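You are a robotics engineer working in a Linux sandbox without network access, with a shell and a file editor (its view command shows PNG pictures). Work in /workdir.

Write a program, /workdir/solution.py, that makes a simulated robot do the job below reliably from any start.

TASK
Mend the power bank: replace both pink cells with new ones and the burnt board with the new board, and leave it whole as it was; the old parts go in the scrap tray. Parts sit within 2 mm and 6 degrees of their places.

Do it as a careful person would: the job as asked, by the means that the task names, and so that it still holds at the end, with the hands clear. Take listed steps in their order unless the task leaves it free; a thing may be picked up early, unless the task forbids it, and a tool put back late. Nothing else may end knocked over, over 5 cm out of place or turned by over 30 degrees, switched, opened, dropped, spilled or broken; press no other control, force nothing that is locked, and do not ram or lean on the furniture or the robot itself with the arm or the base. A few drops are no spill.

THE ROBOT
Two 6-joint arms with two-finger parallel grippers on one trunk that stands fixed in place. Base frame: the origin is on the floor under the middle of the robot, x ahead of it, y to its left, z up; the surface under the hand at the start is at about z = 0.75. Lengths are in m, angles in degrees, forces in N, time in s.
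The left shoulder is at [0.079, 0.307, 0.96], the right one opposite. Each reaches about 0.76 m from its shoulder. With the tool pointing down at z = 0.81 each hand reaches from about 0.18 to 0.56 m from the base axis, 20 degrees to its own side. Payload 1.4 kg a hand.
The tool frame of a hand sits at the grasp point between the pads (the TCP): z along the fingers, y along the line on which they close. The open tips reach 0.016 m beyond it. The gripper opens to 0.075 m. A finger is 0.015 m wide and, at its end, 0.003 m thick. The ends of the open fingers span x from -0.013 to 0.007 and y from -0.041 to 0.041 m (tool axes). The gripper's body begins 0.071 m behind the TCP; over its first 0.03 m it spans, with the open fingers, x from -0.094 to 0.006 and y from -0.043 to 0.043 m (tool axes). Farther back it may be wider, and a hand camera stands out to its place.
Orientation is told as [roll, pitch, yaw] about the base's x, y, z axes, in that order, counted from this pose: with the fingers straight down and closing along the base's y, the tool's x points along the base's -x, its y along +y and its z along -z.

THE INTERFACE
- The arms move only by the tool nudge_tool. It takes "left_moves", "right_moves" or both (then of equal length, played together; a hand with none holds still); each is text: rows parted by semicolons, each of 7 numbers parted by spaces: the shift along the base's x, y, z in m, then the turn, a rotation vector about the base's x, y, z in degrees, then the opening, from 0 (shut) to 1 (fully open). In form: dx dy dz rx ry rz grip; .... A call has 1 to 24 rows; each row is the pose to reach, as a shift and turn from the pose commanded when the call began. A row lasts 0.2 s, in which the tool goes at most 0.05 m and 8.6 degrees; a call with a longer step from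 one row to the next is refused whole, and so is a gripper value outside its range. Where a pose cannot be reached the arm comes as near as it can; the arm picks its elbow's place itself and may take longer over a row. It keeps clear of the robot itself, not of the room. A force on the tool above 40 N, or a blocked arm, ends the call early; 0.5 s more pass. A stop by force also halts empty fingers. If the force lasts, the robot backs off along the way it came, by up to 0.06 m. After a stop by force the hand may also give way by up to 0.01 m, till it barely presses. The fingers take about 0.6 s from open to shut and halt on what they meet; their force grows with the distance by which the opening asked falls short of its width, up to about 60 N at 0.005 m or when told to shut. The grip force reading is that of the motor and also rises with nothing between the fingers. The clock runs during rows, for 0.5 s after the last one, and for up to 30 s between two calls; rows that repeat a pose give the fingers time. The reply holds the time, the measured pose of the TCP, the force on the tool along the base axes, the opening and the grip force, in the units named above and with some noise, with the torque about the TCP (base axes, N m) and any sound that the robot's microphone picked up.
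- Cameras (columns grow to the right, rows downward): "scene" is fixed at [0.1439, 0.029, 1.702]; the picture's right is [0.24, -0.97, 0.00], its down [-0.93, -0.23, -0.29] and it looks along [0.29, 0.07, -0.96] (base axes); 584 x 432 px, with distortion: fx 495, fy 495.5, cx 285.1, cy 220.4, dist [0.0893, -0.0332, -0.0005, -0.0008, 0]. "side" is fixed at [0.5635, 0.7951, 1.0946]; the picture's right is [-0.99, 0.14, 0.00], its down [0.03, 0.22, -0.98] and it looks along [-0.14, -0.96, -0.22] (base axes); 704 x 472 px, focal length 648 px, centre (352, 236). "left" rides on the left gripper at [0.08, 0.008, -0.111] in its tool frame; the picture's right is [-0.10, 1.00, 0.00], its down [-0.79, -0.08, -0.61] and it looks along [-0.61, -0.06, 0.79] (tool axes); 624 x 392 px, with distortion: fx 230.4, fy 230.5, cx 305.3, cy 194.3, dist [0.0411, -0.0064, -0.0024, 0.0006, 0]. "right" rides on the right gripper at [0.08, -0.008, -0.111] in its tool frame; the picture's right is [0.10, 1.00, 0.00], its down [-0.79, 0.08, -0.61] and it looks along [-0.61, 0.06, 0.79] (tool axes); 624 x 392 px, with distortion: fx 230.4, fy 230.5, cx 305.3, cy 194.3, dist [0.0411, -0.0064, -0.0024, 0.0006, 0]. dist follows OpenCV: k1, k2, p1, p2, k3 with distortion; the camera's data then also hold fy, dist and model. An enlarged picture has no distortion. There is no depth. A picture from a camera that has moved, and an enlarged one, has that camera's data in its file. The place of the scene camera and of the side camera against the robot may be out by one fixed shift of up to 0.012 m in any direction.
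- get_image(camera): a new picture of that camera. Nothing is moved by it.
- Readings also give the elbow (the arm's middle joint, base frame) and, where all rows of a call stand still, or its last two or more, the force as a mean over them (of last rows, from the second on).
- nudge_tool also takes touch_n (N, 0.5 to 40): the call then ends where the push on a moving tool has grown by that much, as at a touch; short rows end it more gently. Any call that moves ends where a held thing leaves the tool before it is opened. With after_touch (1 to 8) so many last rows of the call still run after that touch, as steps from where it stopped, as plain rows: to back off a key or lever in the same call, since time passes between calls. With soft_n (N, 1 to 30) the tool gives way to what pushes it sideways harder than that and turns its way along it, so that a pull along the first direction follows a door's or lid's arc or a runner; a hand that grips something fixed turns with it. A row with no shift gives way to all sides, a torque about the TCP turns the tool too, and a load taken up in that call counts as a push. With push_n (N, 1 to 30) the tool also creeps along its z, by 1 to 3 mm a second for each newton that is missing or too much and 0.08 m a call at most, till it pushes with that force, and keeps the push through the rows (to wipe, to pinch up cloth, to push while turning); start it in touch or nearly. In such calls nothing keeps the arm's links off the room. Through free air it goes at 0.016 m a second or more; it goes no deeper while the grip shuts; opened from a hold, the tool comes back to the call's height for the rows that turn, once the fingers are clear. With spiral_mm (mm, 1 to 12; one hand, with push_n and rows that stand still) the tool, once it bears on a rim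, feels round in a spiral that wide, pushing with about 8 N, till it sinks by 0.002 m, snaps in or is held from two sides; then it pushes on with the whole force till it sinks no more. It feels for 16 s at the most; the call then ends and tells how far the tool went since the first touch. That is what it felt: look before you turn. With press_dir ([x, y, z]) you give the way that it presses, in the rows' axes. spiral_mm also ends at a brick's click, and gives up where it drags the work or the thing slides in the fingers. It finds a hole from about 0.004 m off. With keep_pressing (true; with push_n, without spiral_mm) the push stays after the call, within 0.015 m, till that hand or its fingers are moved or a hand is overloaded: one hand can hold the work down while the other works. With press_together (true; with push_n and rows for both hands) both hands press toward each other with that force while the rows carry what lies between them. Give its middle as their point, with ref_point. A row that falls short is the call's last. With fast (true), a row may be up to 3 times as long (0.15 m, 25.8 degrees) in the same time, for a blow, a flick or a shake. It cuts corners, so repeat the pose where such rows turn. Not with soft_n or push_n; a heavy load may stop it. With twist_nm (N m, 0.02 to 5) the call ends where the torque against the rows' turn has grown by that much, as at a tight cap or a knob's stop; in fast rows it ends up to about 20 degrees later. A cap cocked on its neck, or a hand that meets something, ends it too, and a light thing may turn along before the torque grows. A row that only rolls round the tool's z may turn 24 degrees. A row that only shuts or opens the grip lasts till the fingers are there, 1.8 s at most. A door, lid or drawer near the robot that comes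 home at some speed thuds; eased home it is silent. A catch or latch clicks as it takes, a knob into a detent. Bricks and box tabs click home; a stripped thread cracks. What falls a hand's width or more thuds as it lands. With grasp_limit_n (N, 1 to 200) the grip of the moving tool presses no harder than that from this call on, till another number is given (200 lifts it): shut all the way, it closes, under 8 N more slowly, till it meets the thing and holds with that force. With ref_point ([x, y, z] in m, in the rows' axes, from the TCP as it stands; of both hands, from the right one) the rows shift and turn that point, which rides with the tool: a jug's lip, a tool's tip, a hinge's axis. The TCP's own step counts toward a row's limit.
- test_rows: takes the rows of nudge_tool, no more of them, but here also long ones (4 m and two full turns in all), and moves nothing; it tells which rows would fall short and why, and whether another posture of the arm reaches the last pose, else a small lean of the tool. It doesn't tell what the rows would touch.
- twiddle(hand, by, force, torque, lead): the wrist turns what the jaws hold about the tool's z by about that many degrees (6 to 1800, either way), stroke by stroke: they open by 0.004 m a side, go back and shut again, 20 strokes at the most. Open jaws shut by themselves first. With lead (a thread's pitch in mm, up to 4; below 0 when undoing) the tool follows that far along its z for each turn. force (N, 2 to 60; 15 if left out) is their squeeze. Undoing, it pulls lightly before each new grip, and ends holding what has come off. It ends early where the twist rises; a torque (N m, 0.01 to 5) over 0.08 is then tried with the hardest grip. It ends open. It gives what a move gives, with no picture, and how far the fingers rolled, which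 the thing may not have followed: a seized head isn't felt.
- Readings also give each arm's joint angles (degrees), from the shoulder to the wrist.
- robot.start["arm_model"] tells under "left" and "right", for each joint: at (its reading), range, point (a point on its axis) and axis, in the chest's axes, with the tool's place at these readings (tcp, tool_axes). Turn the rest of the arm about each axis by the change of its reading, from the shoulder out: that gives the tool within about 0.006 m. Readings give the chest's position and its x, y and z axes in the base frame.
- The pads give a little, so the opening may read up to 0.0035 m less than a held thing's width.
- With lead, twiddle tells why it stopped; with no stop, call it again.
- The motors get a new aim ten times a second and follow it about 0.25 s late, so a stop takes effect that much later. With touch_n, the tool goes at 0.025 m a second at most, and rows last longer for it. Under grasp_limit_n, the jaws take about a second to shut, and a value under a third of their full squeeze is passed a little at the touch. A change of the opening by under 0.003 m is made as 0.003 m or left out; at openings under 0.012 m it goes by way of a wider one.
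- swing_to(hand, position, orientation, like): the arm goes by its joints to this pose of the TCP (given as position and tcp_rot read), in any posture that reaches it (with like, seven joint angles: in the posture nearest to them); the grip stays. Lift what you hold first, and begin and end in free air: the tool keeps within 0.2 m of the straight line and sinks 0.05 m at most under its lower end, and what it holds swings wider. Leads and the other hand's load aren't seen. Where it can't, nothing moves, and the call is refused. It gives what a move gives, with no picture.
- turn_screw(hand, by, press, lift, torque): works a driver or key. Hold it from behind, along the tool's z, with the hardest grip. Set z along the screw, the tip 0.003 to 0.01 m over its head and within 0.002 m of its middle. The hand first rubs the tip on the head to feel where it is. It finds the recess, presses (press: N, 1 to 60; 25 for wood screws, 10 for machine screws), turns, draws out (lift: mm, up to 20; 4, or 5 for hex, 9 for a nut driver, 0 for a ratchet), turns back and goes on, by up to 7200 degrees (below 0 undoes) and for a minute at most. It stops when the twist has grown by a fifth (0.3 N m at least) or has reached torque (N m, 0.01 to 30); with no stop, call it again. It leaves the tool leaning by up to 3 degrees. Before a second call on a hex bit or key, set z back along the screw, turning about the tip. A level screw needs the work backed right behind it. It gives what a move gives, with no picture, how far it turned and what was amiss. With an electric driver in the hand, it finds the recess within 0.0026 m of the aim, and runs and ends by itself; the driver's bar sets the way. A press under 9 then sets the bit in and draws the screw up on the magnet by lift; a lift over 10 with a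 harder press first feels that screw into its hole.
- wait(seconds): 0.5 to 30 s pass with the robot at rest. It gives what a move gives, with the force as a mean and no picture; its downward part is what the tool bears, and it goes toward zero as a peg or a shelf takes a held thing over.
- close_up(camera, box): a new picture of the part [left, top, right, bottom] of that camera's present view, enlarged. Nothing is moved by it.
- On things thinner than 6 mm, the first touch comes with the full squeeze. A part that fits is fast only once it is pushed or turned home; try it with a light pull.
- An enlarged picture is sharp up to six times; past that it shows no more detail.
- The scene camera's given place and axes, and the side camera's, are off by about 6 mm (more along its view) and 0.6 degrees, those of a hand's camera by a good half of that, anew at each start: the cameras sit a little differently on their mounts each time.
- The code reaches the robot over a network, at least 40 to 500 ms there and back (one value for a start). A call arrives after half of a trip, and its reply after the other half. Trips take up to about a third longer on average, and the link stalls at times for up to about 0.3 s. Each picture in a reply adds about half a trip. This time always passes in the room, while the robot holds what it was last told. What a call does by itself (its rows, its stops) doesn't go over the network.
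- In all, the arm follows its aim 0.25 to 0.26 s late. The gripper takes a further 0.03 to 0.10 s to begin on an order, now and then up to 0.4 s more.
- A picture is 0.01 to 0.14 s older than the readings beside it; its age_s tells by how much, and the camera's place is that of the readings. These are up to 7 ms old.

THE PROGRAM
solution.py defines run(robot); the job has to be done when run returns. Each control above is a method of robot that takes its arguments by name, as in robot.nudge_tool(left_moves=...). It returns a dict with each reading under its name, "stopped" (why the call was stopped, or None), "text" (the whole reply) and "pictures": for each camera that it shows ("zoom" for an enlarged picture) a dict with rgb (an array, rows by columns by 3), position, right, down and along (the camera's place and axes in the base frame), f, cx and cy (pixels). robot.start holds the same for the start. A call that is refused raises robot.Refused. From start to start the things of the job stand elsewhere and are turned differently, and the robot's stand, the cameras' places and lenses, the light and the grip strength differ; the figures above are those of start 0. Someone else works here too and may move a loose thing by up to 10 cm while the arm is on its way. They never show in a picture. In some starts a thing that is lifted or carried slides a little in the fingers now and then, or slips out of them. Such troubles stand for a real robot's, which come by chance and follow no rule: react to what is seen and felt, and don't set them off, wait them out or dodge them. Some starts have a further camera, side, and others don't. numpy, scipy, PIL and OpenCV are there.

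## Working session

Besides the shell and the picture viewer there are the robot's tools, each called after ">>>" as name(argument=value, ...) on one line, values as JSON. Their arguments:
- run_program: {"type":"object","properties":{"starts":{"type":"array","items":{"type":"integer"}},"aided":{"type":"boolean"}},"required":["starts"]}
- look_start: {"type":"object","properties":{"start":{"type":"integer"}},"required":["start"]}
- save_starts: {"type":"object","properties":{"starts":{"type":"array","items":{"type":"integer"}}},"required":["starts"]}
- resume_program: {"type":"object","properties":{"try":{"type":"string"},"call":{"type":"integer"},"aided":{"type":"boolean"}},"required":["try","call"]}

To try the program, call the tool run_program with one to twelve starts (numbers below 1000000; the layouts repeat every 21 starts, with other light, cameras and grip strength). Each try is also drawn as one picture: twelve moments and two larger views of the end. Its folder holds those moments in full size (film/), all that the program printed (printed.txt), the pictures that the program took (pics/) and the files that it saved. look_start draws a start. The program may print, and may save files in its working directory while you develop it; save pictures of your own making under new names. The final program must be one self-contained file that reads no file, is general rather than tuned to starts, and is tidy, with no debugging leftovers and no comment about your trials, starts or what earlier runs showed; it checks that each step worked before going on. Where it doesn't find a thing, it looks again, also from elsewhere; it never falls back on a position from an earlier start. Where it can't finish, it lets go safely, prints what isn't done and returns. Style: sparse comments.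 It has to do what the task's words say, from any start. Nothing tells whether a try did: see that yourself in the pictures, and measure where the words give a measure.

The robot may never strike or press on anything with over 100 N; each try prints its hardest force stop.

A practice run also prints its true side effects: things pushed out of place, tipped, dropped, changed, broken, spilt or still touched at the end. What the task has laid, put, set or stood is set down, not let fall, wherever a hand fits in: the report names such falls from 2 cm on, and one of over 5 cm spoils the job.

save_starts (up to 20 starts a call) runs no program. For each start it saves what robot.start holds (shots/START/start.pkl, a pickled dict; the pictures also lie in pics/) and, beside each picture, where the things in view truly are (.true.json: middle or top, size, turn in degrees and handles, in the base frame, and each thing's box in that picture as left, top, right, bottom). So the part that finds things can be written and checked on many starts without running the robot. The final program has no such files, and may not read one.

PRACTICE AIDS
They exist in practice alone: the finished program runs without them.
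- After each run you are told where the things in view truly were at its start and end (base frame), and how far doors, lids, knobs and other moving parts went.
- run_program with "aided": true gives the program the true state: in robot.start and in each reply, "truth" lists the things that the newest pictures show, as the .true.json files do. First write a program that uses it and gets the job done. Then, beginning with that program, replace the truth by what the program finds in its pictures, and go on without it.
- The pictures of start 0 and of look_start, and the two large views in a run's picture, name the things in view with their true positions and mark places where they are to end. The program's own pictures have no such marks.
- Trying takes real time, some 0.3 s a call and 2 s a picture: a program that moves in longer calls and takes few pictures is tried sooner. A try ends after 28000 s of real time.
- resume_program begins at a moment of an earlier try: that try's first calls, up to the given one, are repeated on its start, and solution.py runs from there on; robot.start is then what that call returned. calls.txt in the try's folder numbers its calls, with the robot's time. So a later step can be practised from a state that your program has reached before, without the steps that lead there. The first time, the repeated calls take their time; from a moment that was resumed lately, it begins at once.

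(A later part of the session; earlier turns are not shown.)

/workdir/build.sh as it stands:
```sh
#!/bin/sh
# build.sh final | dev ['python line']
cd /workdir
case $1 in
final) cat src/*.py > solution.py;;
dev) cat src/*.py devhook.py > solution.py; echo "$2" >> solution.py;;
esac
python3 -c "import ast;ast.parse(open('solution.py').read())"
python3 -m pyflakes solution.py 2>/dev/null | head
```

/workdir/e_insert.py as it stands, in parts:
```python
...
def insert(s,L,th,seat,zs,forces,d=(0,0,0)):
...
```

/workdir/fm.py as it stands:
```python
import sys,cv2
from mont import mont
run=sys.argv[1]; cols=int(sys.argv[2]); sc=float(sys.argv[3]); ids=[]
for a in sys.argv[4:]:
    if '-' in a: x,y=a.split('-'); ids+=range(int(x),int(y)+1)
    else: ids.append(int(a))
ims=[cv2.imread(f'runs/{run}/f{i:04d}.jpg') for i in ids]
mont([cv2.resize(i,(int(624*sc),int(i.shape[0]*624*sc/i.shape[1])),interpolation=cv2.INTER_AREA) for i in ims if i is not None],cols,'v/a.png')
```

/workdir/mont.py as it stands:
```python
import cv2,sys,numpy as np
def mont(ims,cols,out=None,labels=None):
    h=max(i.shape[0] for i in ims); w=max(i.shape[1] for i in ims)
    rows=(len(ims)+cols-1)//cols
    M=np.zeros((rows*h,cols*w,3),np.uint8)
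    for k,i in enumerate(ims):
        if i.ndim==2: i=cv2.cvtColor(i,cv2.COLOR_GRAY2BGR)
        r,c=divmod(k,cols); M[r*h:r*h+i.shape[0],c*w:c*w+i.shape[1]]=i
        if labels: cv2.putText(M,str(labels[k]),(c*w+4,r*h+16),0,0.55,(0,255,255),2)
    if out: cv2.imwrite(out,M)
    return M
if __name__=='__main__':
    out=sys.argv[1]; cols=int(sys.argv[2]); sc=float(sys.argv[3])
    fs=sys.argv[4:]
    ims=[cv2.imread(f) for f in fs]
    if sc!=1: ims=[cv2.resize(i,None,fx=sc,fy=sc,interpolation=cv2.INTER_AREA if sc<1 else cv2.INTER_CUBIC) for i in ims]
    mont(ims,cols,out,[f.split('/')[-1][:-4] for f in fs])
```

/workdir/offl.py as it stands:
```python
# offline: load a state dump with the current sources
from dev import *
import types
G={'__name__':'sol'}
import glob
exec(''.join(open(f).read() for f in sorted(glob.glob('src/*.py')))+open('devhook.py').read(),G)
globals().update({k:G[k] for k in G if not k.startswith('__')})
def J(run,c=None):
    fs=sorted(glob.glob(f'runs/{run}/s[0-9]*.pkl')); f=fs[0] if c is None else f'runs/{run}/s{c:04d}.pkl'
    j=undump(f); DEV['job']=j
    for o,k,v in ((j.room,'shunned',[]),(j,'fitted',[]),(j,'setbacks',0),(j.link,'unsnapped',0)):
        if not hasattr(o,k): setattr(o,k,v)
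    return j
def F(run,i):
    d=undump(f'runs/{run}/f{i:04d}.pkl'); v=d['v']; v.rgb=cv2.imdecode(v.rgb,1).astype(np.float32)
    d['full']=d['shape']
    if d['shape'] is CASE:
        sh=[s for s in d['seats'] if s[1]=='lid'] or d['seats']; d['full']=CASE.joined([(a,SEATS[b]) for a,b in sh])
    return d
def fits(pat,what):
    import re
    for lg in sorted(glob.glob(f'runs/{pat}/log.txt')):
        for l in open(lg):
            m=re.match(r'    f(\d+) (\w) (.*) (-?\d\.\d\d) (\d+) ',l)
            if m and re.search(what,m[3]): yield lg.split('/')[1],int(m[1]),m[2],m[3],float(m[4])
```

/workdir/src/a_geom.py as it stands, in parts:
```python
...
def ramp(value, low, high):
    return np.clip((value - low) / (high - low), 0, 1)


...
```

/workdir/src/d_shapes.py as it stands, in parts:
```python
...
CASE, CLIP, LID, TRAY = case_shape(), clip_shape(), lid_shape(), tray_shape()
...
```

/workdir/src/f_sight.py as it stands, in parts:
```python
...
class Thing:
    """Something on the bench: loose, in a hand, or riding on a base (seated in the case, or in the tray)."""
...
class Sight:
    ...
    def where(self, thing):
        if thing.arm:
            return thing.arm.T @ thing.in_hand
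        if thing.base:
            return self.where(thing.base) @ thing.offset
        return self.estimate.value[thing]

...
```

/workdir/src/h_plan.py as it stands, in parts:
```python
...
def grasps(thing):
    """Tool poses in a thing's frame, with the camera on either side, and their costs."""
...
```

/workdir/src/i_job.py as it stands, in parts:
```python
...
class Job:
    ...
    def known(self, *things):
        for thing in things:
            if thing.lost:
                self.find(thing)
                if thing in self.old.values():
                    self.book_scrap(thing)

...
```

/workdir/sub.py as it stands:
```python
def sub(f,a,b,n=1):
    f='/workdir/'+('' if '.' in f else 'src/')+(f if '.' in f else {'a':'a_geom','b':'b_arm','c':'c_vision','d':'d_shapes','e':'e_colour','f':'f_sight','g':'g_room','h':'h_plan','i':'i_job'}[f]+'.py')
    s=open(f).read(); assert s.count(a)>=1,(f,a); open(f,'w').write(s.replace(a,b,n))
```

```bash
cd /workdir && python3 fm.py 059_start134 3 0.7 10 11 13 61 88 115; cut -c1-150 runs/059_start134/log.txt | grep -v "^    wait" | sed -n '150,400p' | grep -v "trial:"; grep -n "TRUE" devhook.py
```

```text
  way left cost 0.0 top 376
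FIND c1088 lid
  way right cost 0.0 top 376
PICK_UP c1091 lid [right cost 6.2 B tilt 0 roll 0/0 last [393. -73.] -98]
  way right cost 0.0 top 373
    f162 r m:lid 0.86 168 [-14.4 6.5 2.5 -0.8 2.4 -1.1]
    surprise lid [16. 16. 0. 0. 0. 3.]
    f163 r m:lid 0.85 167 [-2.3 1.4 -1.1 0.1 0.3 0.2]
    f164 r refit: 0.78 169 [-0.2 -0.1 -0. 0.5 -0.3 -0.1]
    f165 r refit: 0.86 189 [ 0.1 0.1 0. -0.2 0.2 0. ]
    f166 r m:lid 0.84 167 [-0.2 -0.1 -0.9 0.1 -0. -0. ]
    f167 r refit: 0.77 168 [-0.1 -0.1 -0.1 0.4 -0.3 -0.1]
    f168 r refit: 0.84 166 [ 0.1 0.1 0.1 -0.4 0.3 0.1]
    f169 r m:lid 0.84 165 [-0.4 0.1 -0.7 0. -0.2 0.1]
    f170 r refit: 0.78 168 [-0.1 -0.2 -0.1 0.4 -0.3 -0.1]
    f171 r refit: 0.85 166 [ 0.2 0.2 0.1 -0.4 0.3 0.1]
    f172 r m:lid 0.85 167 [-0. -0.1 -0.9 0. -0.2 -0. ]
    f173 r refit: 0.79 169 [-0.1 -0.2 -0.1 0.4 -0.3 -0.1]
    f174 r refit: 0.85 167 [ 0.1 0.2 0.1 -0.4 0.3 0.1]
  down [-0.5 0.1 0.4 0.1 -0. 0. ] q [ 36. 70. 44. 79. 86. -15.] F [-0. -0. -0.5]
  grip 0 -> 57.4
    f175 r held:lid 0.76 127 [-0.2 1. -0.3 0. -0.4 0.2]
PUT_IN c1114 lid lid
  way right cost 0.0 top 78
    f176 r held:lid 0.69 121 [-1.2 1.4 -0.2 0.2 -0.6 0.1]
    f177 r m:power bank 0.69 68 [-10. 2.8 0.3 -0. -0.2 0.2]
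    f178 r held:lid 0.74 132 [-1.2 1.1 -0.1 0.3 -0.2 0.2]
    f179 r m:power bank 0.74 58 [-1.1 0.8 0.4 -0. -0.1 0.4]
    f180 r held:lid 0.73 129 [-1.4 1.1 -0. 0.2 -0.5 0.2]
    f181 r m:power bank 0.68 71 [-0.1 0.2 0.1 -0.1 -0.4 0. ]
    f182 r held:lid 0.78 136 [-1.2 0.9 -0.1 0.2 -0.4 0.2]
    f183 r m:power bank 0.57 45 [-0. -0.9 -0.3 0.1 -0. 0. ]
    f184 r m:power bank 0.63 35 [-0. -0.9 -0.3 0.1 -0. 0. ]
  down [-0.1 -0.5 -0.3 -0. -0. -0.2] q [ 39. 43. 91. 44. 87. -44.] F [ 0.6 -0.3 -3.3]
  press 6 [ 0.1 0.5 -0.3 0. 0. -0.2] -> [-0.6 -0.2 -1.6 -0.1 0. -0.1] over 15
  press 12 [-0.6 -0.2 -1.6 -0.1 0. -0.1] -> [-0.5 -0.4 -3.3 -0.2 0. -0.2] over 30
  >> c1133 nudge_tool  heard: snap
  press 18 [-0.5 -0.4 -3.3 -0.2 0. -0.2] -> [-0.2 -0.6 -4.9 0. -0.3 -0.1] over 45
  grip 67 -> 67.2
    f185 r m:power bank 0.84 214 [ 1.1 0. -1.7 -0.1 -0.5 -0.2]
    f186 r m:power bank 0.88 238 [ 0.7 -1.1 0.6 -0.2 -0.4 -0.2]
   TRUE [-0. -0.  1.] yaw 0 tilt 0
PICK_UP c1140 power bank [right cost 1.8 B tilt -25 roll 0/0 last [411. -86.] -146]
  way right cost 0.0 top 79
    f187 r m:power bank 0.71 180 [ 5. -2.7 2.3 0.1 -0.5 -0.2]
    f188 r m:power bank 0.69 182 [ 0.5 -0.7 0.2 -0.2 -0.4 0.1]
    f189 r m:power bank 0.67 154 [ 0.3 0.9 -0.2 -0.4 -0.3 -0. ]
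    f190 r m:power bank 0.66 153 [-0.4 1.6 -0.3 -0.3 -0.5 0.2]
  down [ 0.2 0.9 -0.2 0.2 0.1 0.3] q [ 22. 26. 125. 14. 66. -59.] F [ 0.8 1. -3.4]
  grip 0 -> 57.4
    f191 r held:power bank 0.67 134 [-0.6 3.1 0.1 1.2 -0.6 0.1]
SET_DOWN c1156 power bank [411. -86.] -146 
  way right cost 0.0 top 50
  down [ 4.1 -0.4 0.4 -0. -1.2 0.1] q [ 31. 23. 132. -3. 86. -4.] F [ 1.3 1. -3.7]
  press 4 [ 0. 0. -9.8 0. 0. 0. ] -> [-0.6 0.5 0. -0.1 0.2 0.1] over 18
  grip 67 -> 67.2
    f192 r m:power bank 0.79 196 [ 0.9 -0.9 3.7 0.4 -0.4 -0.3]
  way right cost 0.0 top 374
AT lid lid [426. -76. 759.] -146 err [ 5. -0.3] -2
AT cell clip clip [414. -84. 760.] -146 err [4.5 0.9] -2
AT pink cell  [ 567. -168. 765.] -53 err [10. -9.8] -1
AT pink cell  [ 557. -220. 765.] 7 err [ 9.7 -9.2] -1
AT burnt board  [ 528. -178. 753.] 6 err [ 3.7 -8.6] -2
AT power bank  [415. -84. 751.] -146 err [4.5 0.9] -2
AT scrap tray  [ 543. -179. 749.] 6
AT new cell left cell [423. -97. 763.] -146 err [3.2 0.5] -2
AT new cell right cell [405. -71. 763.] -146 err [4.4 0.1] -2
AT new board board [456. -56. 759.] -146 err [ 5.3 -1. ] -2
BOTTLE [ 644. -392. 750.]
84:    return "TRUE %s yaw %d tilt %d" % (((apply(inv(flat(*c["centre"][:2], TABLE, c["yaw"])), t["centre"]) - apply(SEATS[seat], mid)) * 1e3).round(0), wrap(t["yaw"] - c["yaw"]), t["tilt"])
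```

View /workdir/v/a.png

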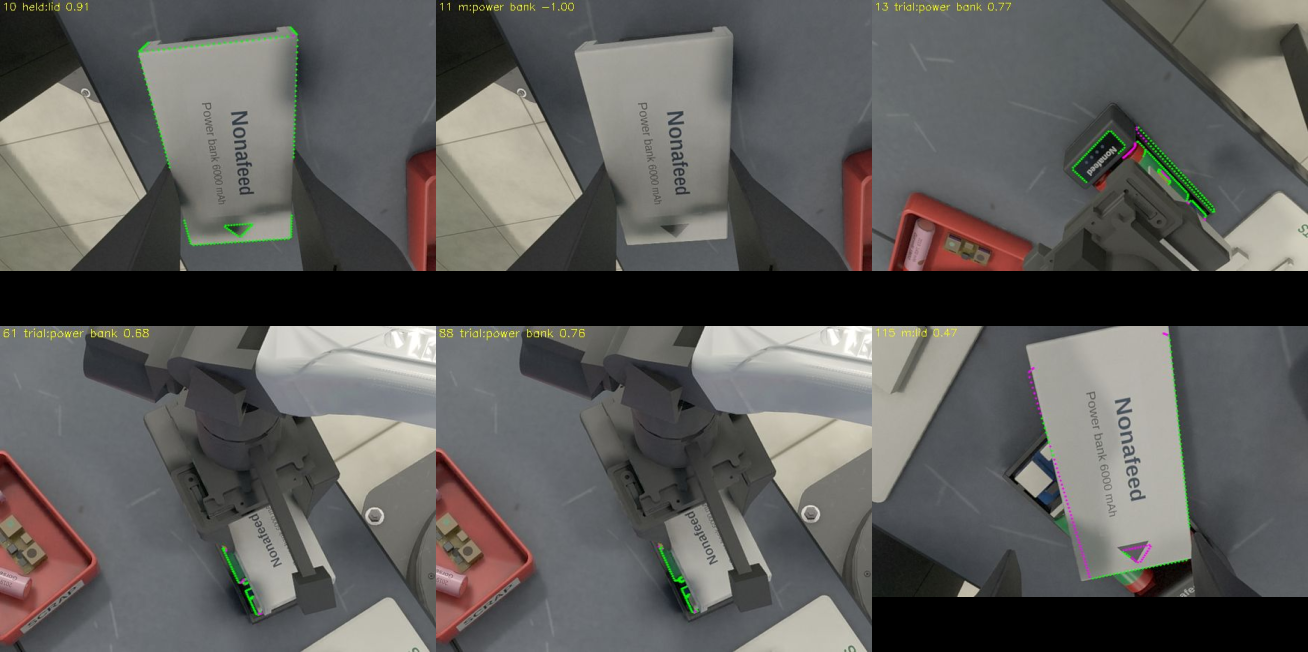

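```bash
cd /workdir && cat src/h_plan.py
```

```text
# ---------------------------------------------------------------- choosing hands, grips and places

# Per kind, in mm: where the fingertips take it along x, how much that shifts with the hand turned about,
# the height of their lowest corner, the opening to come in with, and the width between the pads.
GRIPS = {"case": (47, -1, 3, 73, 57), "lid": (4, 0, 6, 75, 57), "clip": (0, 0, 7, 64, 50),
         "cell": (0, -5, -3.2, 31, 17), "board": (-0.5, 2.5, 3.3, 56, 43)}
FALLEN_GRIPS = {CLIP_ON_SIDE: (4.7, 0, 2), CLIP_ON_BACK: (0, 0, 0.8)}
# Where to push a part home with a fingertip: x and z in mm.
PUSHES = {"lid": (0, 17.6), "clip": (0, 13.9), "cell": (-18, 9), "board": (6.5, 6)}
HOLD_N = {"lid": 18, "clip": 18, "cell": 18, "board": 23}
TILTS = np.array([-45, -40, -35, -30, -25, -18, -10, 0, 10, 20])
# A loose cell may be taken rolled, and askew (degrees) or off centre (mm).
ROLLS = np.array([0, -10, 10, -20, 20])
SLANTS = [(skew, 0) for skew in (0, -15, 15, -30, 30, -45, 45)] + [(0, -4.5), (0, 4.5)]
HOPELESS = 45


def fingertips(x, z, orientation):
    return pose((x * MM, 0, z * MM)) @ orientation @ DOWN @ pose((0, 0, -TIP * MM))


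def grasps(thing):
    """Tool poses in a thing's frame, with the camera on either side, and their costs."""
    x, shift, low = FALLEN_GRIPS.get(thing.shape, GRIPS[thing.kind][:3])
    side, tilt = np.repeat([1, -1], len(TILTS)), np.tile(TILTS, 2)
    x, z = x + side * shift, low + np.maximum(-4 * np.sin(tilt * DEG), 6 * np.sin(tilt * DEG))
    cost, turns = ((tilt + 18) / 14) ** 2, turn(2, 90 - 90 * side) @ turn(1, tilt)
    if thing.kind == "case":
        # It is gripped by its dark end, with the fingers' slanting edges off the lid; by the lid only as a last resort.
        x = x + 24 * np.tan(np.maximum(0, np.where(side > 0, -tilt, 42 + tilt)) * DEG)
        cost = np.r_[cost + ((x - 50) / 7) ** 2 + 2 * HOPELESS * (x > 62), cost + 56, cost + 60]
        x, z, turns = np.r_[x, 0 * x, 0 * x - 40], np.tile(z, 3), np.tile(turns, (3, 1, 1))
    elif thing.seat:
        # Nearer to the hand that holds the case, a harder pull does not tip it.
        x = x + {"lid": 14, "cell": 9}.get(thing.kind, 0) * min(thing.stuck, 2)
    return np.array([fingertips(*way) for way in zip(x, z, turns)]), cost


def gape(thing, skew=0.0):
    """The opening to come in with; a cell that lies askew between the fingers needs more."""
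    return GRIPS[thing.kind][3] + 0.65 * abs(skew)


def ajar(thing):
    """The opening to let go with."""
    return min(gape(thing), GRIPS[thing.kind][4] + 10)


def holds():
    """Ways to lean the shut fingers on the dark end of the case, with their costs."""
    ways = [(bearing, lean, roll) for bearing in range(-90, 91, 30) for lean in (5, 15, 25, 35, 45, 55)
            for roll in (90, -90, 180, 0) if roll or lean <= 35]
    return (np.array([fingertips(46, 27, turn(2, b) @ turn(1, lean) @ turn(2, roll)) for b, lean, roll in ways]),
            np.array([(b / 70) ** 2 + ((lean - 30) / 22) ** 2 + (abs(roll) != 90) for b, lean, roll in ways]))


def overlap(part, poses, other, T):
    """Cost of laying a part at each of these poses with another at T."""
    gaps = outline_gap(apply(poses, footprint(part.shape, 8 * MM)), T, other.shape.low, other.shape.high)
    return np.minimum(squeeze(gaps, 8 * MM) * 3.5, HOPELESS)


def reach(poses, options):
    """A quick cost of reaching a thing at each pose, with the best of these arms, their grasps and the grasps' costs."""
    return np.min([(posture_cost(arm.joints_for(poses[:, None] @ G[best])) + cost[best]).min(1)
                   for arm, G, cost, *_ in options for best in [np.argsort(cost)[:8]]], axis=0)


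class Leg:
    """One carry: which arm, its grasp and the roll of a cell under it, where to, and how the other arm holds the case."""

    def __init__(self, cost, arm, grasp, roll, target, last, hold):
        self.cost, self.arm, self.grasp, self.roll = cost, arm, grasp, roll
        self.target, self.last, self.hold = target, last, hold


class Planner:
    def __init__(self, sight, room):
        self.sight, self.room, self.case = sight, room, sight.case
        self.arms = list(sight.arms.values())
        self.holds, self.hold_costs = holds()

    def other(self, arm):
        return self.arms[arm is self.arms[0]]

    def table(self, arm, thing, poses, G, opening=None, skip=()):
        """Cost of each grasp of a thing at each of its poses."""
        return self.room.cost(arm, poses[:, None] @ G, opening or gape(thing), [thing, *skip])

    def picks(self, arm, thing, G):
        """Cost of picking a loose thing up with each grasp, and how the fingers best shift and turn it as they close."""
        T = self.sight.where(thing)
        rolls, slants = (ROLLS, SLANTS) if thing.kind == "cell" else (ROLLS[:1], SLANTS[:1])
        moves = np.array([flat(0, side * MM, 0, skew) @ turn(0, rolls) for skew, side in slants])
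        skip = [self.case] if self.sight.on_case(thing, T) else []
        cost = np.vstack([self.table(arm, thing, T @ some, G, gape(thing, skew), skip)
                          + (skew / 12) ** 2 + (side / 4) ** 2 + (rolls[:, None] / 10) ** 2
                          for (skew, side), some in zip(slants, moves)])
        return cost.min(0), moves.reshape(-1, 4, 4)[cost.argmin(0)]

    def pulls(self, arm, thing, seat, C, G):
        """Cost of pulling a part out of the case at C with each grasp, and the best hold for it."""
        holder, T = self.other(arm), C @ SEATS[seat]
        cost = self.table(arm, thing, T[None], G, skip=[self.case])[0]
        cost[(G[:, 0, 0] > 0) | (G[:, 0, 2] < -0.01)] += 2 * HOPELESS
        choice = np.zeros(len(G), int)
        fair = np.flatnonzero(cost < HOPELESS)
        rising = (T, thing.shape.low, thing.shape.high, TABLE + 0.06)
        holding = self.hold_costs + self.room.leaning(holder, C @ self.holds, HOLD_N[thing.kind], [rising]) if len(fair) else []
        some = np.argsort(holding)[:35]
        for i in fair:
            worker = balls(arm.hand, ik(arm.hand, np.array([shifted(T @ G[i], UP * h) for h in (0, 0.03, 0.06)])), gape(thing))
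            total = holding[some] + clash(worker, balls(holder.hand, ik(holder.hand, C @ self.holds[some]), 0)).max(0)
            cost[i] += total.min()
            choice[i] = some[total.argmin()]
        return cost, self.holds[choice]

    def hindrance(self, thing, poses, spare):
        """Cost of a thing at each of these poses being in the way of the easiest grasp of a spare part."""
        G, liking = grasps(spare)
        costs, rolls = (np.array(v) for v in zip(*(self.picks(arm, spare, G) for arm in self.arms)))
        i, k = np.unravel_index((costs + liking).argmin(), costs.shape)
        hand = self.arms[i].hand
        P, radius, wanted = balls(hand, ik(hand, self.sight.where(spare) @ rolls[i, k] @ G[k]), gape(spare))
        P, low, high = apply(np.linalg.inv(poses), P), thing.shape.low, thing.shape.high
        gaps = column_gap(outline_gap(P, np.eye(4), low, high), P[..., 2] - high[2]) - radius
        return np.minimum(squeeze(gaps, wanted), 8)

    def spots(self, thing, count, rank, wanted=0.03, pitch=0.02, yaws=24):
        """Good poses for a thing on the bare mat, with their costs; rank is a quick further cost to sift them by."""
        P = grid((0.22, 0.64), (-0.26, 0.36), TABLE + (thing.kind == "cell") * 9 * MM, pitch).reshape(-1, 3)
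        P = P[self.room.at(self.room.bare, P) > min(-thing.shape.low[:2])]
        poses = flat(P[:, :1], P[:, 1:2], P[:, 2:], np.arange(0, 360, 360 / yaws)).reshape(-1, 4, 4)
        outlying = np.min([apart(poses, pose(root(hand))) for hand in HANDS], axis=0) - 0.43
        cost = self.room.berth(thing, poses, wanted) + 40 * np.maximum(0, outlying) * (thing is not self.case)
        poses, cost = poses[cost < HOPELESS / 2], cost[cost < HOPELESS / 2]
        if not len(poses):
            raise Trouble("there is no room for the %s" % thing.name)
        for other, _ in self.room.lying([thing]):
            if other.kind in ("cell", "board") and not other.base:
                cost += self.hindrance(thing, poses, other)
        keep = np.argsort(cost + rank(poses) + np.random.default_rng(0).uniform(0, 4, len(cost)))[:count]
        return poses[keep], cost[keep]

    def push(self, part):
        """The arm, and its pose on the case, for pushing a part home with the fingertips."""
        ways = list(itertools.product(range(0, 360, 30), (0, -15, -30)))
        spots = SEATS[part.seat] @ np.array([fingertips(*PUSHES[part.kind], turn(2, b) @ turn(1, tilt)) for b, tilt in ways])
        costs = np.array([self.room.leaning(arm, self.sight.where(self.case) @ spots, 22) for arm in self.arms])
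        costs += [(wrap(b) / 120) ** 2 + ((tilt + 12) / 15) ** 2 for b, tilt in ways]
        i, k = np.unravel_index(costs.argmin(), costs.shape)
        return self.arms[i], spots[k]

    def tray_poses(self, part, tray):
        """Poses for a part on the floor of the tray, their costs, and the costs of reaching them."""
        T = self.sight.where(tray)
        P = grid((-0.032, 0.033), (-0.044, 0.045), 0.004 + (part.kind == "cell") * 9 * MM, 0.008).reshape(-1, 3)
        poses = T @ flat(P[:, :1], P[:, 1:2], P[:, 2:], np.arange(0, 360, 15)).reshape(-1, 4, 4)
        room = -outline_gap(apply(poses, footprint(part.shape)), T, tray.shape.low, tray.shape.high).max(-1) - 9 * MM
        poses, cost = poses[room > 0], squeeze(room[room > 0, None], 5 * MM)
        for other in self.sight.things:
            if other.base is tray:
                cost += overlap(part, poses, other, self.sight.where(other))
        chance = np.random.default_rng(0).uniform(0, 8, len(cost))
        some = np.argsort(cost + chance)[:600]
        G, liking = (a[::2] for a in grasps(part))
        access = np.min([(self.table(arm, part, poses[some], G, ajar(part)) + liking).min(1) for arm in self.arms], axis=0)
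        best = np.argsort((cost + chance)[some] + access)[:180]
        return poses[some[best]], cost[some[best]], access[best]

    def in_tray(self, parts, tray):
        """Poses in the tray for the first of these parts, with costs that leave room for the rest."""
        options = [self.tray_poses(part, tray) for part in parts]
        total = np.zeros([len(poses) for poses, _, _ in options], np.float32)
        for i, (poses, cost, access) in enumerate(options):
            total += np.expand_dims(cost + access * (i > 0), [k for k in range(len(parts)) if k != i])
            for j in range(i):
                table = np.array([overlap(parts[i], poses, parts[j], T) for T in options[j][0]])
                total += np.expand_dims(table, [k for k in range(len(parts)) if k not in (i, j)])
        cost = total.reshape(len(total), -1).min(1)
        return options[0][0], cost - cost.min()

    def leg(self, thing, poses, costs, seat=False, aside=False):
        """The first carry on the cheapest way to one of the poses, directly or by way of the mat."""
        self.room.refresh()
        G, liking = grasps(thing)
        if thing.kind == "cell" and not seat:
            poses, costs = (poses[:, None] @ turn(0, ROLLS[:3])).reshape(-1, 4, 4), (costs[:, None] + (0, 1, 1)).ravel()

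        def finish(arm, G):
            cost = self.table(arm, thing, poses, G, ajar(thing), [self.case] if seat else []) + costs[:, None]
            return cost + seat * (3 * (G[:, 0, 0] > 0) + 40 * np.maximum(0, -G[:, 0, 2]))

        firsts = []
        if thing.arm:
            firsts.append((thing.arm, inv(thing.in_hand)[None], np.zeros(1), [None], [None]))
        for arm in self.arms if not thing.arm else []:
            if thing.seat:
                cost, hold = self.pulls(arm, thing, thing.seat, self.sight.where(self.case), G)
                firsts.append((arm, G, cost + liking, [np.eye(4)] * len(G), hold))
            else:
                cost, roll = self.picks(arm, thing, G)
                firsts.append((arm, G, cost + liking, roll, [None] * len(G)))

        def cheapest(targets, onward, last):
            legs = []
            for arm, first, cost, roll, hold in firsts:
                fair = np.flatnonzero(cost <= min(cost.min() + 15, 2 * HOPELESS))
                if len(fair) and len(targets):
                    total = onward(arm, first[fair]) + cost[fair]
                    m, k = np.unravel_index(total.argmin(), total.shape)
                    legs.append(Leg(total[m, k], arm, first[fair[k]], roll[fair[k]], targets[m], last, hold[fair[k]]))
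            return legs

        legs = [] if aside else cheapest(poses, finish, True)
        if min([leg.cost for leg in legs], default=math.inf) > 12:
            seconds = [(arm, G, finish(arm, G).min(0) + liking) for arm in self.arms]
            spots, berth = self.spots(thing, 500, lambda P: reach(P, firsts) + reach(P, seconds) + 8 * apart(P, poses[0]))
            berth += 8 * apart(spots, poses[0]) + (0 if aside else 9)
            berth += np.min([(self.table(arm, thing, spots, G) + cost).min(1) for arm, G, cost in seconds], axis=0)
            legs += cheapest(spots, lambda arm, G: self.table(arm, thing, spots, G, ajar(thing)) + berth[:, None], False)
        leg = min(legs, key=lambda leg: leg.cost, default=None)
        if leg is None or leg.cost > 2 * HOPELESS:
            raise Trouble("no hand can take the %s where it has to go" % thing.name)
        return leg

    def station_cost(self, C, parts):
        """Cost of the hardest of these parts, given by seat, with the case at C."""
        return max(min((self.pulls(arm, part, seat, C, G)[0] + liking).min() for arm in self.arms)
                   for seat, part in parts.items() for G, liking in [grasps(part)])

    def station(self, parts, bearable):
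        """A better place for the case, if the parts are hard to get at where it lies."""
        self.room.refresh()
        here = self.sight.where(self.case)
        present = self.station_cost(here, parts) + HOPELESS * (tilt_of(here) > 2.5)
        if present < bearable:
            return None
        G, liking = grasps(self.case)
        carriers = [(arm, G, self.table(arm, self.case, here[None], G)[0] + liking) for arm in self.arms]

        def moving(poses):
            return reach(poses, carriers) / 2 + 10 * apart(poses, here) + 2 * (1 - poses[:, :3, 0] @ here[:3, 0])

        poses, cost = self.spots(self.case, 4000, moving, 0.015, 0.015, 36)
        cost += moving(poses)
        least = cost + np.min([
            np.mean([posture_cost(arm.joints_for(poses @ SEATS[seat] @ grasps(part)[0][5]))
                     for seat, part in parts.items()], axis=0)
            + (posture_cost(self.other(arm).joints_for(poses[:, None] @ self.holds[::5])) + self.hold_costs[::5]).min(1)
            for arm in self.arms], axis=0)
        best, tried = (present - 5, None), []
        for i in np.argsort(least):
            if len(tried) == 25 or least[i] > best[0]:
                break
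            if all(norm(gap(poses[i], T) * (1, 1, 0, 0, 0, 0.08)) > 0.025 for T in tried):
                tried.append(poses[i])
                total = cost[i] + self.station_cost(poses[i], parts)
                if total < best[0]:
                    best = total, poses[i]
        return best[1]
```

```bash
cd /workdir && cat src/g_room.py; sed -n 1,40p src/b_arm.py
```

```text
# ---------------------------------------------------------------- room to move

BENCH, STEP = ((0.1, 0.9), (-0.64, 0.64)), 4 * MM
MAT, WHITE, OTHER, UNSEEN = range(4)
CHEST = block((-150, 172), (-400, 400), (800, 898))
# Balls that fill the hand: x, y, z, radius and the gap each likes to keep, in mm. A finger's y counts from its pad.
FINGER = np.array([(-1, 1.5, 12, 4, 5), (-1, 2.5, 3, 5.5, 5), (-12, 2.5, 4, 5.5, 5), (-2, 3.5, -10, 7, 6),
                   (-23, 3.5, -8, 7, 6), (-5, 6, -26, 10, 8), (-33, 6, -22, 10, 8), (-8, 10, -44, 13, 12),
                   (-45, 10, -36, 13, 12), (-10, 11, -60, 14, 15), (-45, 11, -58, 14, 15), (-78, 11, -56, 14, 15)])
PALM = np.array([(x, y, -84, 21, 20) for x in (-76, -44, -12) for y in (-30, 0, 30)]
                + [(-40, 0, -120, 32, 20), (-44, 0, -166, 45, 20), (20, 0, -105, 18, 20), (52, 0, -110, 18, 20),
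                   (90, 0, -119, 25, 20)])
FINGERS = 2 * len(FINGER)


def balls(hand, q, opening):
    """Centres, radii and wanted gaps of the balls that fill an arm, for each posture."""
    T, places, axes = links(hand, q)
    finger = FINGER + (0, opening / 2, 0, 0, 0)
    own = np.vstack([finger, finger * (1, -1, 1, 1, 1), PALM]) * MM
    wrist = [places[..., 4, :] + side * 0.05 * axes[..., 4, :] for side in (1, -1)]
    limbs = [places[..., i, :] * (1 - t) + places[..., i + 1, :] * t for i in (1, 2) for t in (0.4, 0.6, 0.8, 1.0)]
    centres = np.concatenate([apply(T, own[:, :3]), np.stack(wrist + limbs, -2)], -2)
    return centres, np.r_[own[:, 3], [0.035] * 2, [0.045] * 8], np.r_[own[:, 4], [0.02] * 10]


def squeeze(gaps, wanted):
    """Cost of the tightest gap: 0 with room to spare, 4 at a touch, and 2 more for each mm of overlap."""
    return (4 * ramp(gaps / wanted, 1, 0) ** 2 + 2 * np.maximum(0, -gaps) / MM).max(-1)


def clash(first, second):
    """Cost of nearness for each posture of one arm's balls against each of another's."""
    (A, a, wanted_a), (B, b, wanted_b) = first, second
    square = (A * A).sum(-1)[:, None, :, None] + (B * B).sum(-1)[:, None, :] - 2 * (A[:, None] @ B.transpose(0, 2, 1))
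    wanted = wanted_a[:, None] + wanted_b
    gaps = np.sqrt(np.maximum(square, 0)) - a[:, None] - b - ramp(wanted, 0.012, 0.04) * 0.016
    return squeeze(gaps.reshape(len(A), len(B), -1), wanted.ravel() * 0.6)


def wide(mask, width):
    """The parts of a mask that are at least so wide."""
    disc = cv2.getStructuringElement(cv2.MORPH_ELLIPSE, (round(width / STEP) | 1,) * 2)
    return cv2.morphologyEx(mask.astype(np.uint8), cv2.MORPH_OPEN, disc) > 0


def signed_gap(mask):
    inside, outside = (cv2.distanceTransform(m.astype(np.uint8), cv2.DIST_L2, 5) for m in (mask, ~mask))
    return np.clip(outside - inside, -200, 200) * STEP


def hull_of(mask):
    filled = np.zeros(mask.shape, np.uint8)
    return cv2.fillConvexPoly(filled, cv2.convexHull(np.argwhere(mask)[:, ::-1].astype(np.int32)), 1) > 0


def covered(view, corners):
    """The pixels of a view that a convex body covers."""
    mask = np.zeros(view.size[::-1], np.uint8)
    ahead = corners[(corners - view.eye) @ view.T[:3, 2] > 0.01]
    if len(ahead) > 2:
        cv2.fillConvexPoly(mask, cv2.convexHull(np.clip(view.project(ahead), -9000, 9000).round().astype(np.int32)), 1)
    return mask > 0


class Room:
    """The bench as the cameras show it: bare mat, clutter, what lies beyond, and the tall bottle."""

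    def __init__(self, sight):
        self.sight = sight
        self.ground = grid(*BENCH, TABLE, STEP)
        self.bare = self.brink = self.bottle = None
        self.charts, self.layers, self.shunned = [], [], []

    def chart(self, camera):
        """Take an overview and label what it shows. The scene camera's comes first."""
        view = self.sight.overview(camera)
        r, b, light = np.moveaxis(tones(cv2.GaussianBlur(view.rgb, (0, 0), 1.3)) - view.mat, -1, 0)
        labels = np.full(r.shape, OTHER, np.uint8)
        labels[HUES["white"](r, b, light) > 0.5] = WHITE
        shade = np.clip(-light, 0, 1)
        labels[(np.hypot(r + 0.02 * shade, b - 0.03 * shade) < 0.075) & (light > -1.1) & (light < 0.45)] = MAT
        for arm in self.sight.arms.values():
            if view.camera == arm.hand:
                for solid in finger_shape(round(arm.width)).at(arm.T)[:-1]:
                    labels[covered(view, np.vstack([solid.corners + 4 * MM * d for d in np.r_[np.eye(3), -np.eye(3)]]))] = UNSEEN
                continue
            for centre, radius in zip(*balls(arm.hand, arm.q, arm.width)[:2]):
                if view.shows(centre, -200):
                    size = (radius + 0.02) * view.f[0] / ((centre - view.eye) @ view.T[:3, 2])
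                    cv2.circle(labels, tuple(int(v) for v in view.project(centre)), int(size), UNSEEN, -1)
        self.charts.append((view, labels))
        return view

    def discount_things(self):
        """Things that are tracked may move, so the charts show bare mat in their places."""
        for (view, labels), (thing, T) in itertools.product(self.charts, self.lying([])):
            box = block(*np.c_[thing.shape.low / MM - 6, thing.shape.high / MM + (6, 6, 0)])
            labels[covered(self.sight.place(view), apply(T, box.corners)) & (labels != UNSEEN)] = MAT

    def labelled(self, height):
        """For each overview: what it shows behind each place at a height over the bench."""
        P = self.ground + height * UP
        layers = []
        for view, labels in self.charts:
            u = np.clip(self.sight.place(view).project(P).round().astype(int), 0, view.size - 1)
            seen = view.shows(P) & ~CHEST.hides(view.eye, P.reshape(-1, 3)).reshape(P.shape[:2])
            layers.append(np.where(seen, labels[u[..., 1], u[..., 0]], UNSEEN))
        return np.array(layers)

    def refresh(self):
        """Lay the labels onto the bench, by the latest knowledge of the cameras."""
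        def open_mat(labels):
            return wide(~wide(labels != MAT, 0.012), 0.028)

        layers = self.labelled(0)
        seen = layers != UNSEEN
        bare = np.array([open_mat(labels) for labels in layers])
        regions, _ = ndimage.label(np.where(seen[0], bare[0], bare.any(0)) | (bare.sum(0) > 2))
        if not regions.any():
            raise Trouble("the bench is not to be seen")
        mat = regions == 1 + np.bincount(regions.ravel())[1:].argmax()
        bench = hull_of(mat)
        aisle = hull_of(mat | ((self.ground[..., 0] < 0.17) & (np.abs(self.ground[..., 1]) < 0.4)))
        plates = 2 * sum(wide(~wide(labels != WHITE, 0.03), 0.04) for labels in layers) >= seen.sum(0)
        seen_through = sum(wide(labels == MAT, 0.02) for labels in self.labelled(0.055))
        doubtful = ~mat & ~plates & (bench | ~aisle) & (seen_through < 2)
        bulky = ndimage.binary_dilation(wide(doubtful, 0.085), iterations=6, mask=wide(doubtful, 0.03))
        self.layers = [(signed_gap(bench & ~mat & seen.any(0)), 0.006, 0.3), (signed_gap(bulky) - 5 * MM, 0.072, 0.6),
                       (signed_gap(~aisle) + 0.02, 0.17, 0.06)]
        self.bare, self.brink = -signed_gap(mat), -signed_gap(bench)
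        votes = sum(ndimage.gaussian_filter(bottle_votes(view, self.ground), 3) for view, _ in self.charts)
        votes = votes * (self.bare < 0.02) * (self.ground[..., 0] > 0.2)
        self.bottle = self.ground.reshape(-1, 3)[votes.argmax()] if votes.max() > 0.15 else None

    def at(self, layer, P):
        index = np.moveaxis((P[..., :2] - self.ground[0, 0, :2]) / STEP, -1, 0)
        return ndimage.map_coordinates(layer, index, order=1, mode="nearest")

    def lying(self, skip):
        """The things on the bench, with their poses."""
        return [(thing, self.sight.where(thing)) for thing in self.sight.things
                if not (thing.arm or thing.lost or thing.seat or thing in skip)]

    def boxes(self, skip):
        """Pose, corners and top of each box that the things on the bench fill."""
        return [(T, low, high, T[2, 3] + high[2]) for thing, T in self.lying(skip) for low, high in thing.shape.bulk]

    def crowding(self, P, radius, wanted, skip=(), extra=()):
        """Cost of each set of balls against the bench and all that stands on it."""
        bottom = P[..., 2] - radius
        cost = squeeze(bottom - TABLE, np.where(radius > 0.015, wanted, 0.5 * MM))
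        cost += squeeze(CHEST.distance(P) - radius, wanted)
        low = (bottom < TABLE + 0.1).reshape(-1, len(radius)).any(0)
        if low.any():
            Q = P[..., low, :]
            cost += np.max([0 * cost] + [squeeze(column_gap(outline_gap(Q, *box), Q[..., 2] - top) - radius[low], wanted[low])
                                         for *box, top in itertools.chain(self.boxes(skip), extra)], axis=0)
        for layer, height, weight in self.layers:
            cost += weight * squeeze(column_gap(self.at(layer, P), P[..., 2] - TABLE - height) - radius, wanted)
        if self.bottle is not None:
            level = np.linalg.norm(P[..., :2] - self.bottle[:2], axis=-1)
            gaps = np.minimum(column_gap(level - 0.055, P[..., 2] - 1.02), column_gap(level - 0.03, P[..., 2] - 1.07))
            cost += 2 * squeeze(gaps - radius, 0.03)
        return cost

    def cost(self, arm, T, opening, skip=(), extra=()):
        """How awkward each of these tool poses is for an arm, leaving the other arm aside."""
        poses = T.reshape(-1, 4, 4)
        q = ik(arm.hand, poses)
        cost = posture_cost(q - arm.error)
        for who, failed in self.shunned:
            cost += 8 * (who is arm) * ramp(np.linalg.norm((poses - failed) / (0.25, 0.25, 0.25, 0.02), axis=(1, 2)), 1.5, 0.5)
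        fair = np.flatnonzero(cost < 60)
        for some in np.array_split(fair, 1 + len(fair) // 2000):
            if len(some):
                cost[some] += self.crowding(*balls(arm.hand, q[some], opening), skip, extra)
        return cost.reshape(T.shape[:-2])

    def leaning(self, arm, T, newtons, extra=()):
        """Cost of bearing down on the case with shut fingers at each of these poses."""
        q = arm.joints_for(T)
        aim = q + bend(arm.hand, q, -newtons * UP)
        P, radius, _ = balls(arm.hand, aim, 0)
        return (self.cost(arm, T, 0, [self.sight.case], extra) + (overshoot(arm.hand, q, aim) / 0.085) ** 4
                + posture_cost(aim) / 4 + squeeze(CHEST.distance(P) - radius, 0.01))

    def berth(self, thing, poses, wanted=0.03):
        """Cost of laying a thing at each of these poses on the mat."""
        P = apply(poses, footprint(thing.shape))
        gaps = self.at(self.bare, P)
        for other, T in self.lying([thing]):
            gaps = np.minimum(gaps, outline_gap(P, T, other.shape.low, other.shape.high))
        return squeeze(gaps - 6 * MM, wanted) + squeeze(self.at(self.brink, P) - 0.015, 0.05)

    def way(self, arm, end):
        """The postures along the freest way from where an arm stands to the posture end."""
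        start, other = arm.q, next(a for a in self.sight.arms.values() if a is not arm)
        t = np.linspace(0, 1, 25)

        def paths(vias, rise):
            knots = np.array([start, *vias, end])
            spans = np.r_[0, np.cumsum(np.abs(np.diff(knots, axis=0)).max(1) + 5)]
            q = np.stack([np.interp(t * spans[-1], spans, column) for column in knots.T], -1)
            T = fk(arm.hand, q)
            T[:, 2, 3] = np.interp(t * spans[-1], spans, fk(arm.hand, knots)[:, 2, 3]) + rise * ramp(0.5 - abs(t - 0.5), 0, 0.2)
            return ik(arm.hand, T)

        def best(options):
            q = np.array([paths(*option) for option in options])
            T = fk(arm.hand, q)
            body = balls(arm.hand, q.reshape(-1, 6), max(arm.width, arm.opening))
            cost = self.crowding(*body) + clash(body, balls(other.hand, other.q[None], other.width))[:, 0]
            cost = cost.reshape(len(q), -1) + 0.4 * posture_cost(q - arm.error)
            total = np.abs(np.diff(q, axis=1)).max(2).sum(1) / 150
            if arm.load:
                P = apply(T @ arm.load.in_hand, arm.load.shape.corners)
                cost += self.crowding(P, np.zeros(P.shape[-2]), np.full(P.shape[-2], 0.015))
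                total += 15 * T[..., 2, 3].max(1)
            i = (total + cost.max(1) + 3 * cost.mean(1)).argmin()
            return q[i], cost[i].max() - cost[i, [0, -1]].max(), options[i]

        high = [np.r_[q[0], PARK[1:5], q[5]] for q in (start, end)]
        path, excess, option = best([([], rise) for rise in (0, 0.02, 0.05, 0.1)] + [(high[:1], 0), (high[1:], 0), (high, 0)])
        if excess > 2:
            random = np.random.default_rng(0)
            vias = start + random.uniform(0, 1, (80, 6)) * (end - start) + random.normal(0, 14, (80, 6))
            path, excess, _ = best([option] + [([via], 0) for via in vias])
        if excess > 40:
            raise Trouble("the %s arm has no free way" % arm.hand)
        return path[1:]


# ---------------------------------------------------------------- the arms

DOWN = np.diag([-1.0, 1.0, -1.0, 1.0])
WRIST = np.array([-0.044, 0.0, -0.1663])
UPPER, FORE, NECK, BEND = 0.264, 0.2522, 0.074, 13.77
LIMITS = np.array([[-148, 173], [-88, 118], [2, 175], [-88, 88], [2, 178], [-118, 118]], float)
STIFFNESS = np.array([80, 80, 80, 10, 10, 10.0]) * DEG
FRICTION = np.array([0.14, 0.30, 0.15, 0.13, 0.22, 0.2])
OPEN, TIP, MOST_OVERSHOOT = 75.0, 16.0, 0.12
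PARK = np.array([-12.0, -20, 88, 84, 90, 0])


def root(hand):
    return np.array([0.06, 0.3 * SIDE[hand], 0.96])


def ik(hand, T):
    """Joint angles for tool poses; out of reach, the arm comes out straight."""
    side = SIDE[hand]
    x, y, z = np.moveaxis(T[..., :3, 3] + T[..., :3, :3] @ WRIST - root(hand), -1, 0)
    heading = np.arctan2(y, x) / DEG
    M = turn(2, -heading) @ T @ DOWN
    pitch, roll = np.arctan2(M[..., 0, 2], M[..., 2, 2]), np.arctan2(M[..., 1, 0], M[..., 1, 1])
    lean = -np.arcsin(np.clip(M[..., 1, 2], -1, 1))
    r, z = np.hypot(x, y) - 0.02 + NECK * np.sin(pitch), z + NECK * np.cos(pitch)
    d = np.hypot(r, z)
    e = np.arccos(np.clip((d * d - UPPER ** 2 - FORE ** 2) / (2 * UPPER * FORE), -1, 1))
    shoulder = 90 - (np.arctan2(z, r) + np.arctan2(FORE * np.sin(e), UPPER + FORE * np.cos(e))) / DEG
    elbow = BEND + e / DEG
    return np.stack([-side * heading, shoulder, elbow, 180 + pitch / DEG - shoulder - elbow,
                     90 + side * lean / DEG, side * roll / DEG], -1)


def links(hand, q):
    """Tool pose, the joints' places and the joints' axes."""
    side = SIDE[hand]
    q = np.moveaxis(np.asarray(q, float), -1, 0)
    A = turn(2, -side * q[0])
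```

```bash
cd /workdir && cat > t26.py <<'EOF'
import glob,re,collections
R=collections.defaultdict(list)
for lg in sorted(glob.glob('runs/04[0-9]*/log.txt')+glob.glob('runs/05[0-9]*/log.txt')):
    L=open(lg).read().split('\n'); last={}
    for i,l in enumerate(L):
        m=re.match(r'(PICK_UP|PULL_OUT) c\d+ (.*?) \[\w+ cost \S+ (\w tilt -?\d+)',l)
        if m: last[m[2]]=m[3].replace('-0','0')
        m=re.match(r'PUT_IN c\d+ (lid|cell clip|new board|new cell)',l)
        if m:
            c=[]
            for k in L[i+1:i+30]:
                if k.startswith('  down') or re.match('[A-Z]',k): break
                mm=re.match(r'    f\d+ \w m:power bank (\S+) (\d+)',k)
                if mm: c.append(int(mm[2]))
            R[m[1],last.get(m[1])].append(c)
for k in sorted(R,key=str):
    v=[c for c in R[k] if len(c)>=2]
    if v: print(k,len(v),'first min/med',min(c[0] for c in v),sorted(c[0] for c in v)[len(v)//2],'second',min(c[1] for c in v),sorted(c[1] for c in v)[len(v)//2])
EOF
python3 t26.py; grep -n "class Missing" -A8 src/*.py
```

```text
('cell clip', 'A tilt -10') 3 first min/med 347 357 second 322 336
('cell clip', 'A tilt -18') 43 first min/med 386 478 second 430 467
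('cell clip', 'A tilt -25') 7 first min/med 420 466 second 475 488
('cell clip', 'A tilt -30') 6 first min/med 390 489 second 389 474
('cell clip', 'A tilt -40') 2 first min/med 412 437 second 446 487
('cell clip', 'A tilt 0') 3 first min/med 279 324 second 278 329
('cell clip', 'B tilt -10') 1 first min/med 253 253 second 239 239
('lid', 'A tilt -10') 6 first min/med 68 137 second 57 141
('lid', 'A tilt -18') 40 first min/med 147 184 second 138 155
('lid', 'A tilt -25') 12 first min/med 182 213 second 150 162
('lid', 'A tilt -30') 8 first min/med 200 224 second 160 175
('lid', 'A tilt -35') 1 first min/med 333 333 second 210 210
('lid', 'A tilt -40') 4 first min/med 249 326 second 192 293
('lid', 'A tilt -45') 5 first min/med 305 320 second 213 227
('lid', 'A tilt 0') 5 first min/med 0 0 second 0 14
('lid', 'B tilt -10') 1 first min/med 89 89 second 89 89
('lid', 'B tilt -18') 2 first min/med 72 126 second 73 74
('lid', 'B tilt 0') 5 first min/med 52 68 second 52 65
('lid', 'B tilt 10') 5 first min/med 58 75 second 58 58
('lid', 'B tilt 20') 3 first min/med 35 35 second 37 56
('new board', 'A tilt -10') 2 first min/med 273 280 second 241 255
('new board', 'A tilt -18') 55 first min/med 303 353 second 223 259
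('new board', 'A tilt 0') 3 first min/med 257 278 second 269 278
('new board', 'A tilt 10') 1 first min/med 196 196 second 203 203
('new board', 'B tilt 0') 1 first min/med 241 241 second 234 234
('new cell', 'A tilt -10') 19 first min/med 272 384 second 268 395
('new cell', 'A tilt -18') 73 first min/med 178 442 second 185 419
('new cell', 'A tilt -25') 11 first min/med 84 403 second 86 387
('new cell', 'A tilt -30') 3 first min/med 407 408 second 390 401
('new cell', 'A tilt -40') 2 first min/med 84 314 second 111 341
('new cell', 'A tilt -45') 4 first min/med 401 436 second 365 379
('new cell', 'A tilt 0') 8 first min/med 237 301 second 234 287
('new cell', 'B tilt 0') 12 first min/med 176 199 second 158 186
('new cell', None) 1 first min/med 444 444 second 407 407
src/a_geom.py:25:class Missing(Trouble):
src/a_geom.py-26-    """A thing is not where it was thought to be."""
src/a_geom.py-27-
src/a_geom.py-28-    def __init__(self, thing):
src/a_geom.py-29-        super().__init__("the %s is not to be seen" % thing.name)
src/a_geom.py-30-        thing.lost = True
src/a_geom.py-31-
src/a_geom.py-32-
src/a_geom.py-33-# ---------------------------------------------------------------- poses
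```

```bash
cd /workdir && cat > p1.py <<'EOF'
from sub import sub
sub('g','''        """The things on the bench, with their poses."""
        return [(thing, self.sight.where(thing)) for thing in self.sight.things
                if not (thing.arm or thing.lost or thing.seat or thing in skip)]
''','''        """The things on the bench, with the poses at which they were last known."""
        return [(thing, self.sight.where(thing)) for thing in self.sight.things if not (thing.arm or thing.seat or thing in skip)]
''')
sub('h','''            return cost + seat * (3 * (G[:, 0, 0] > 0) + 40 * np.maximum(0, -G[:, 0, 2]))
''','''            # Under an upright hand with its camera at the open end, the lid hides the whole case.
            blind = (thing.kind == "lid") * (G[:, 0, 0] < 0) * ramp(G[:, 0, 2], 0.13, 0.05)
            return cost + seat * (3 * (G[:, 0, 0] > 0) + 40 * np.maximum(0, -G[:, 0, 2]) + 30 * blind)
''')
EOF
python3 p1.py; python3 - <<'EOF'
import sys; sys.path.insert(0,'/workdir')
from offl import *
t=Thing('lid','lid',LID)
G,c=grasps(t)
print(np.c_[G[:,0,0],G[:,0,2],c].round(2))
EOF
./build.sh dev 'DEV["keep"]=1'
```

```text
[[-0.7  0.7  3.7]
 [-0.8  0.6  2.5]
 [-0.8  0.6  1.5]
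 [-0.9  0.5  0.7]
 [-0.9  0.4  0.2]
 [-0.9  0.3  0. ]
 [-1.   0.2  0.3]
 [-1.   0.   1.6]
 [-1.  -0.2  4. ]
 [-0.9 -0.3  7.4]
 [ 0.7 -0.7  3.7]
 [ 0.8 -0.6  2.5]
 [ 0.8 -0.6  1.5]
 [ 0.9 -0.5  0.7]
 [ 0.9 -0.4  0.2]
 [ 0.9 -0.3  0. ]
 [ 1.  -0.2  0.3]
 [ 1.   0.   1.6]
 [ 1.   0.2  4. ]
 [ 0.9  0.3  7.4]]
```

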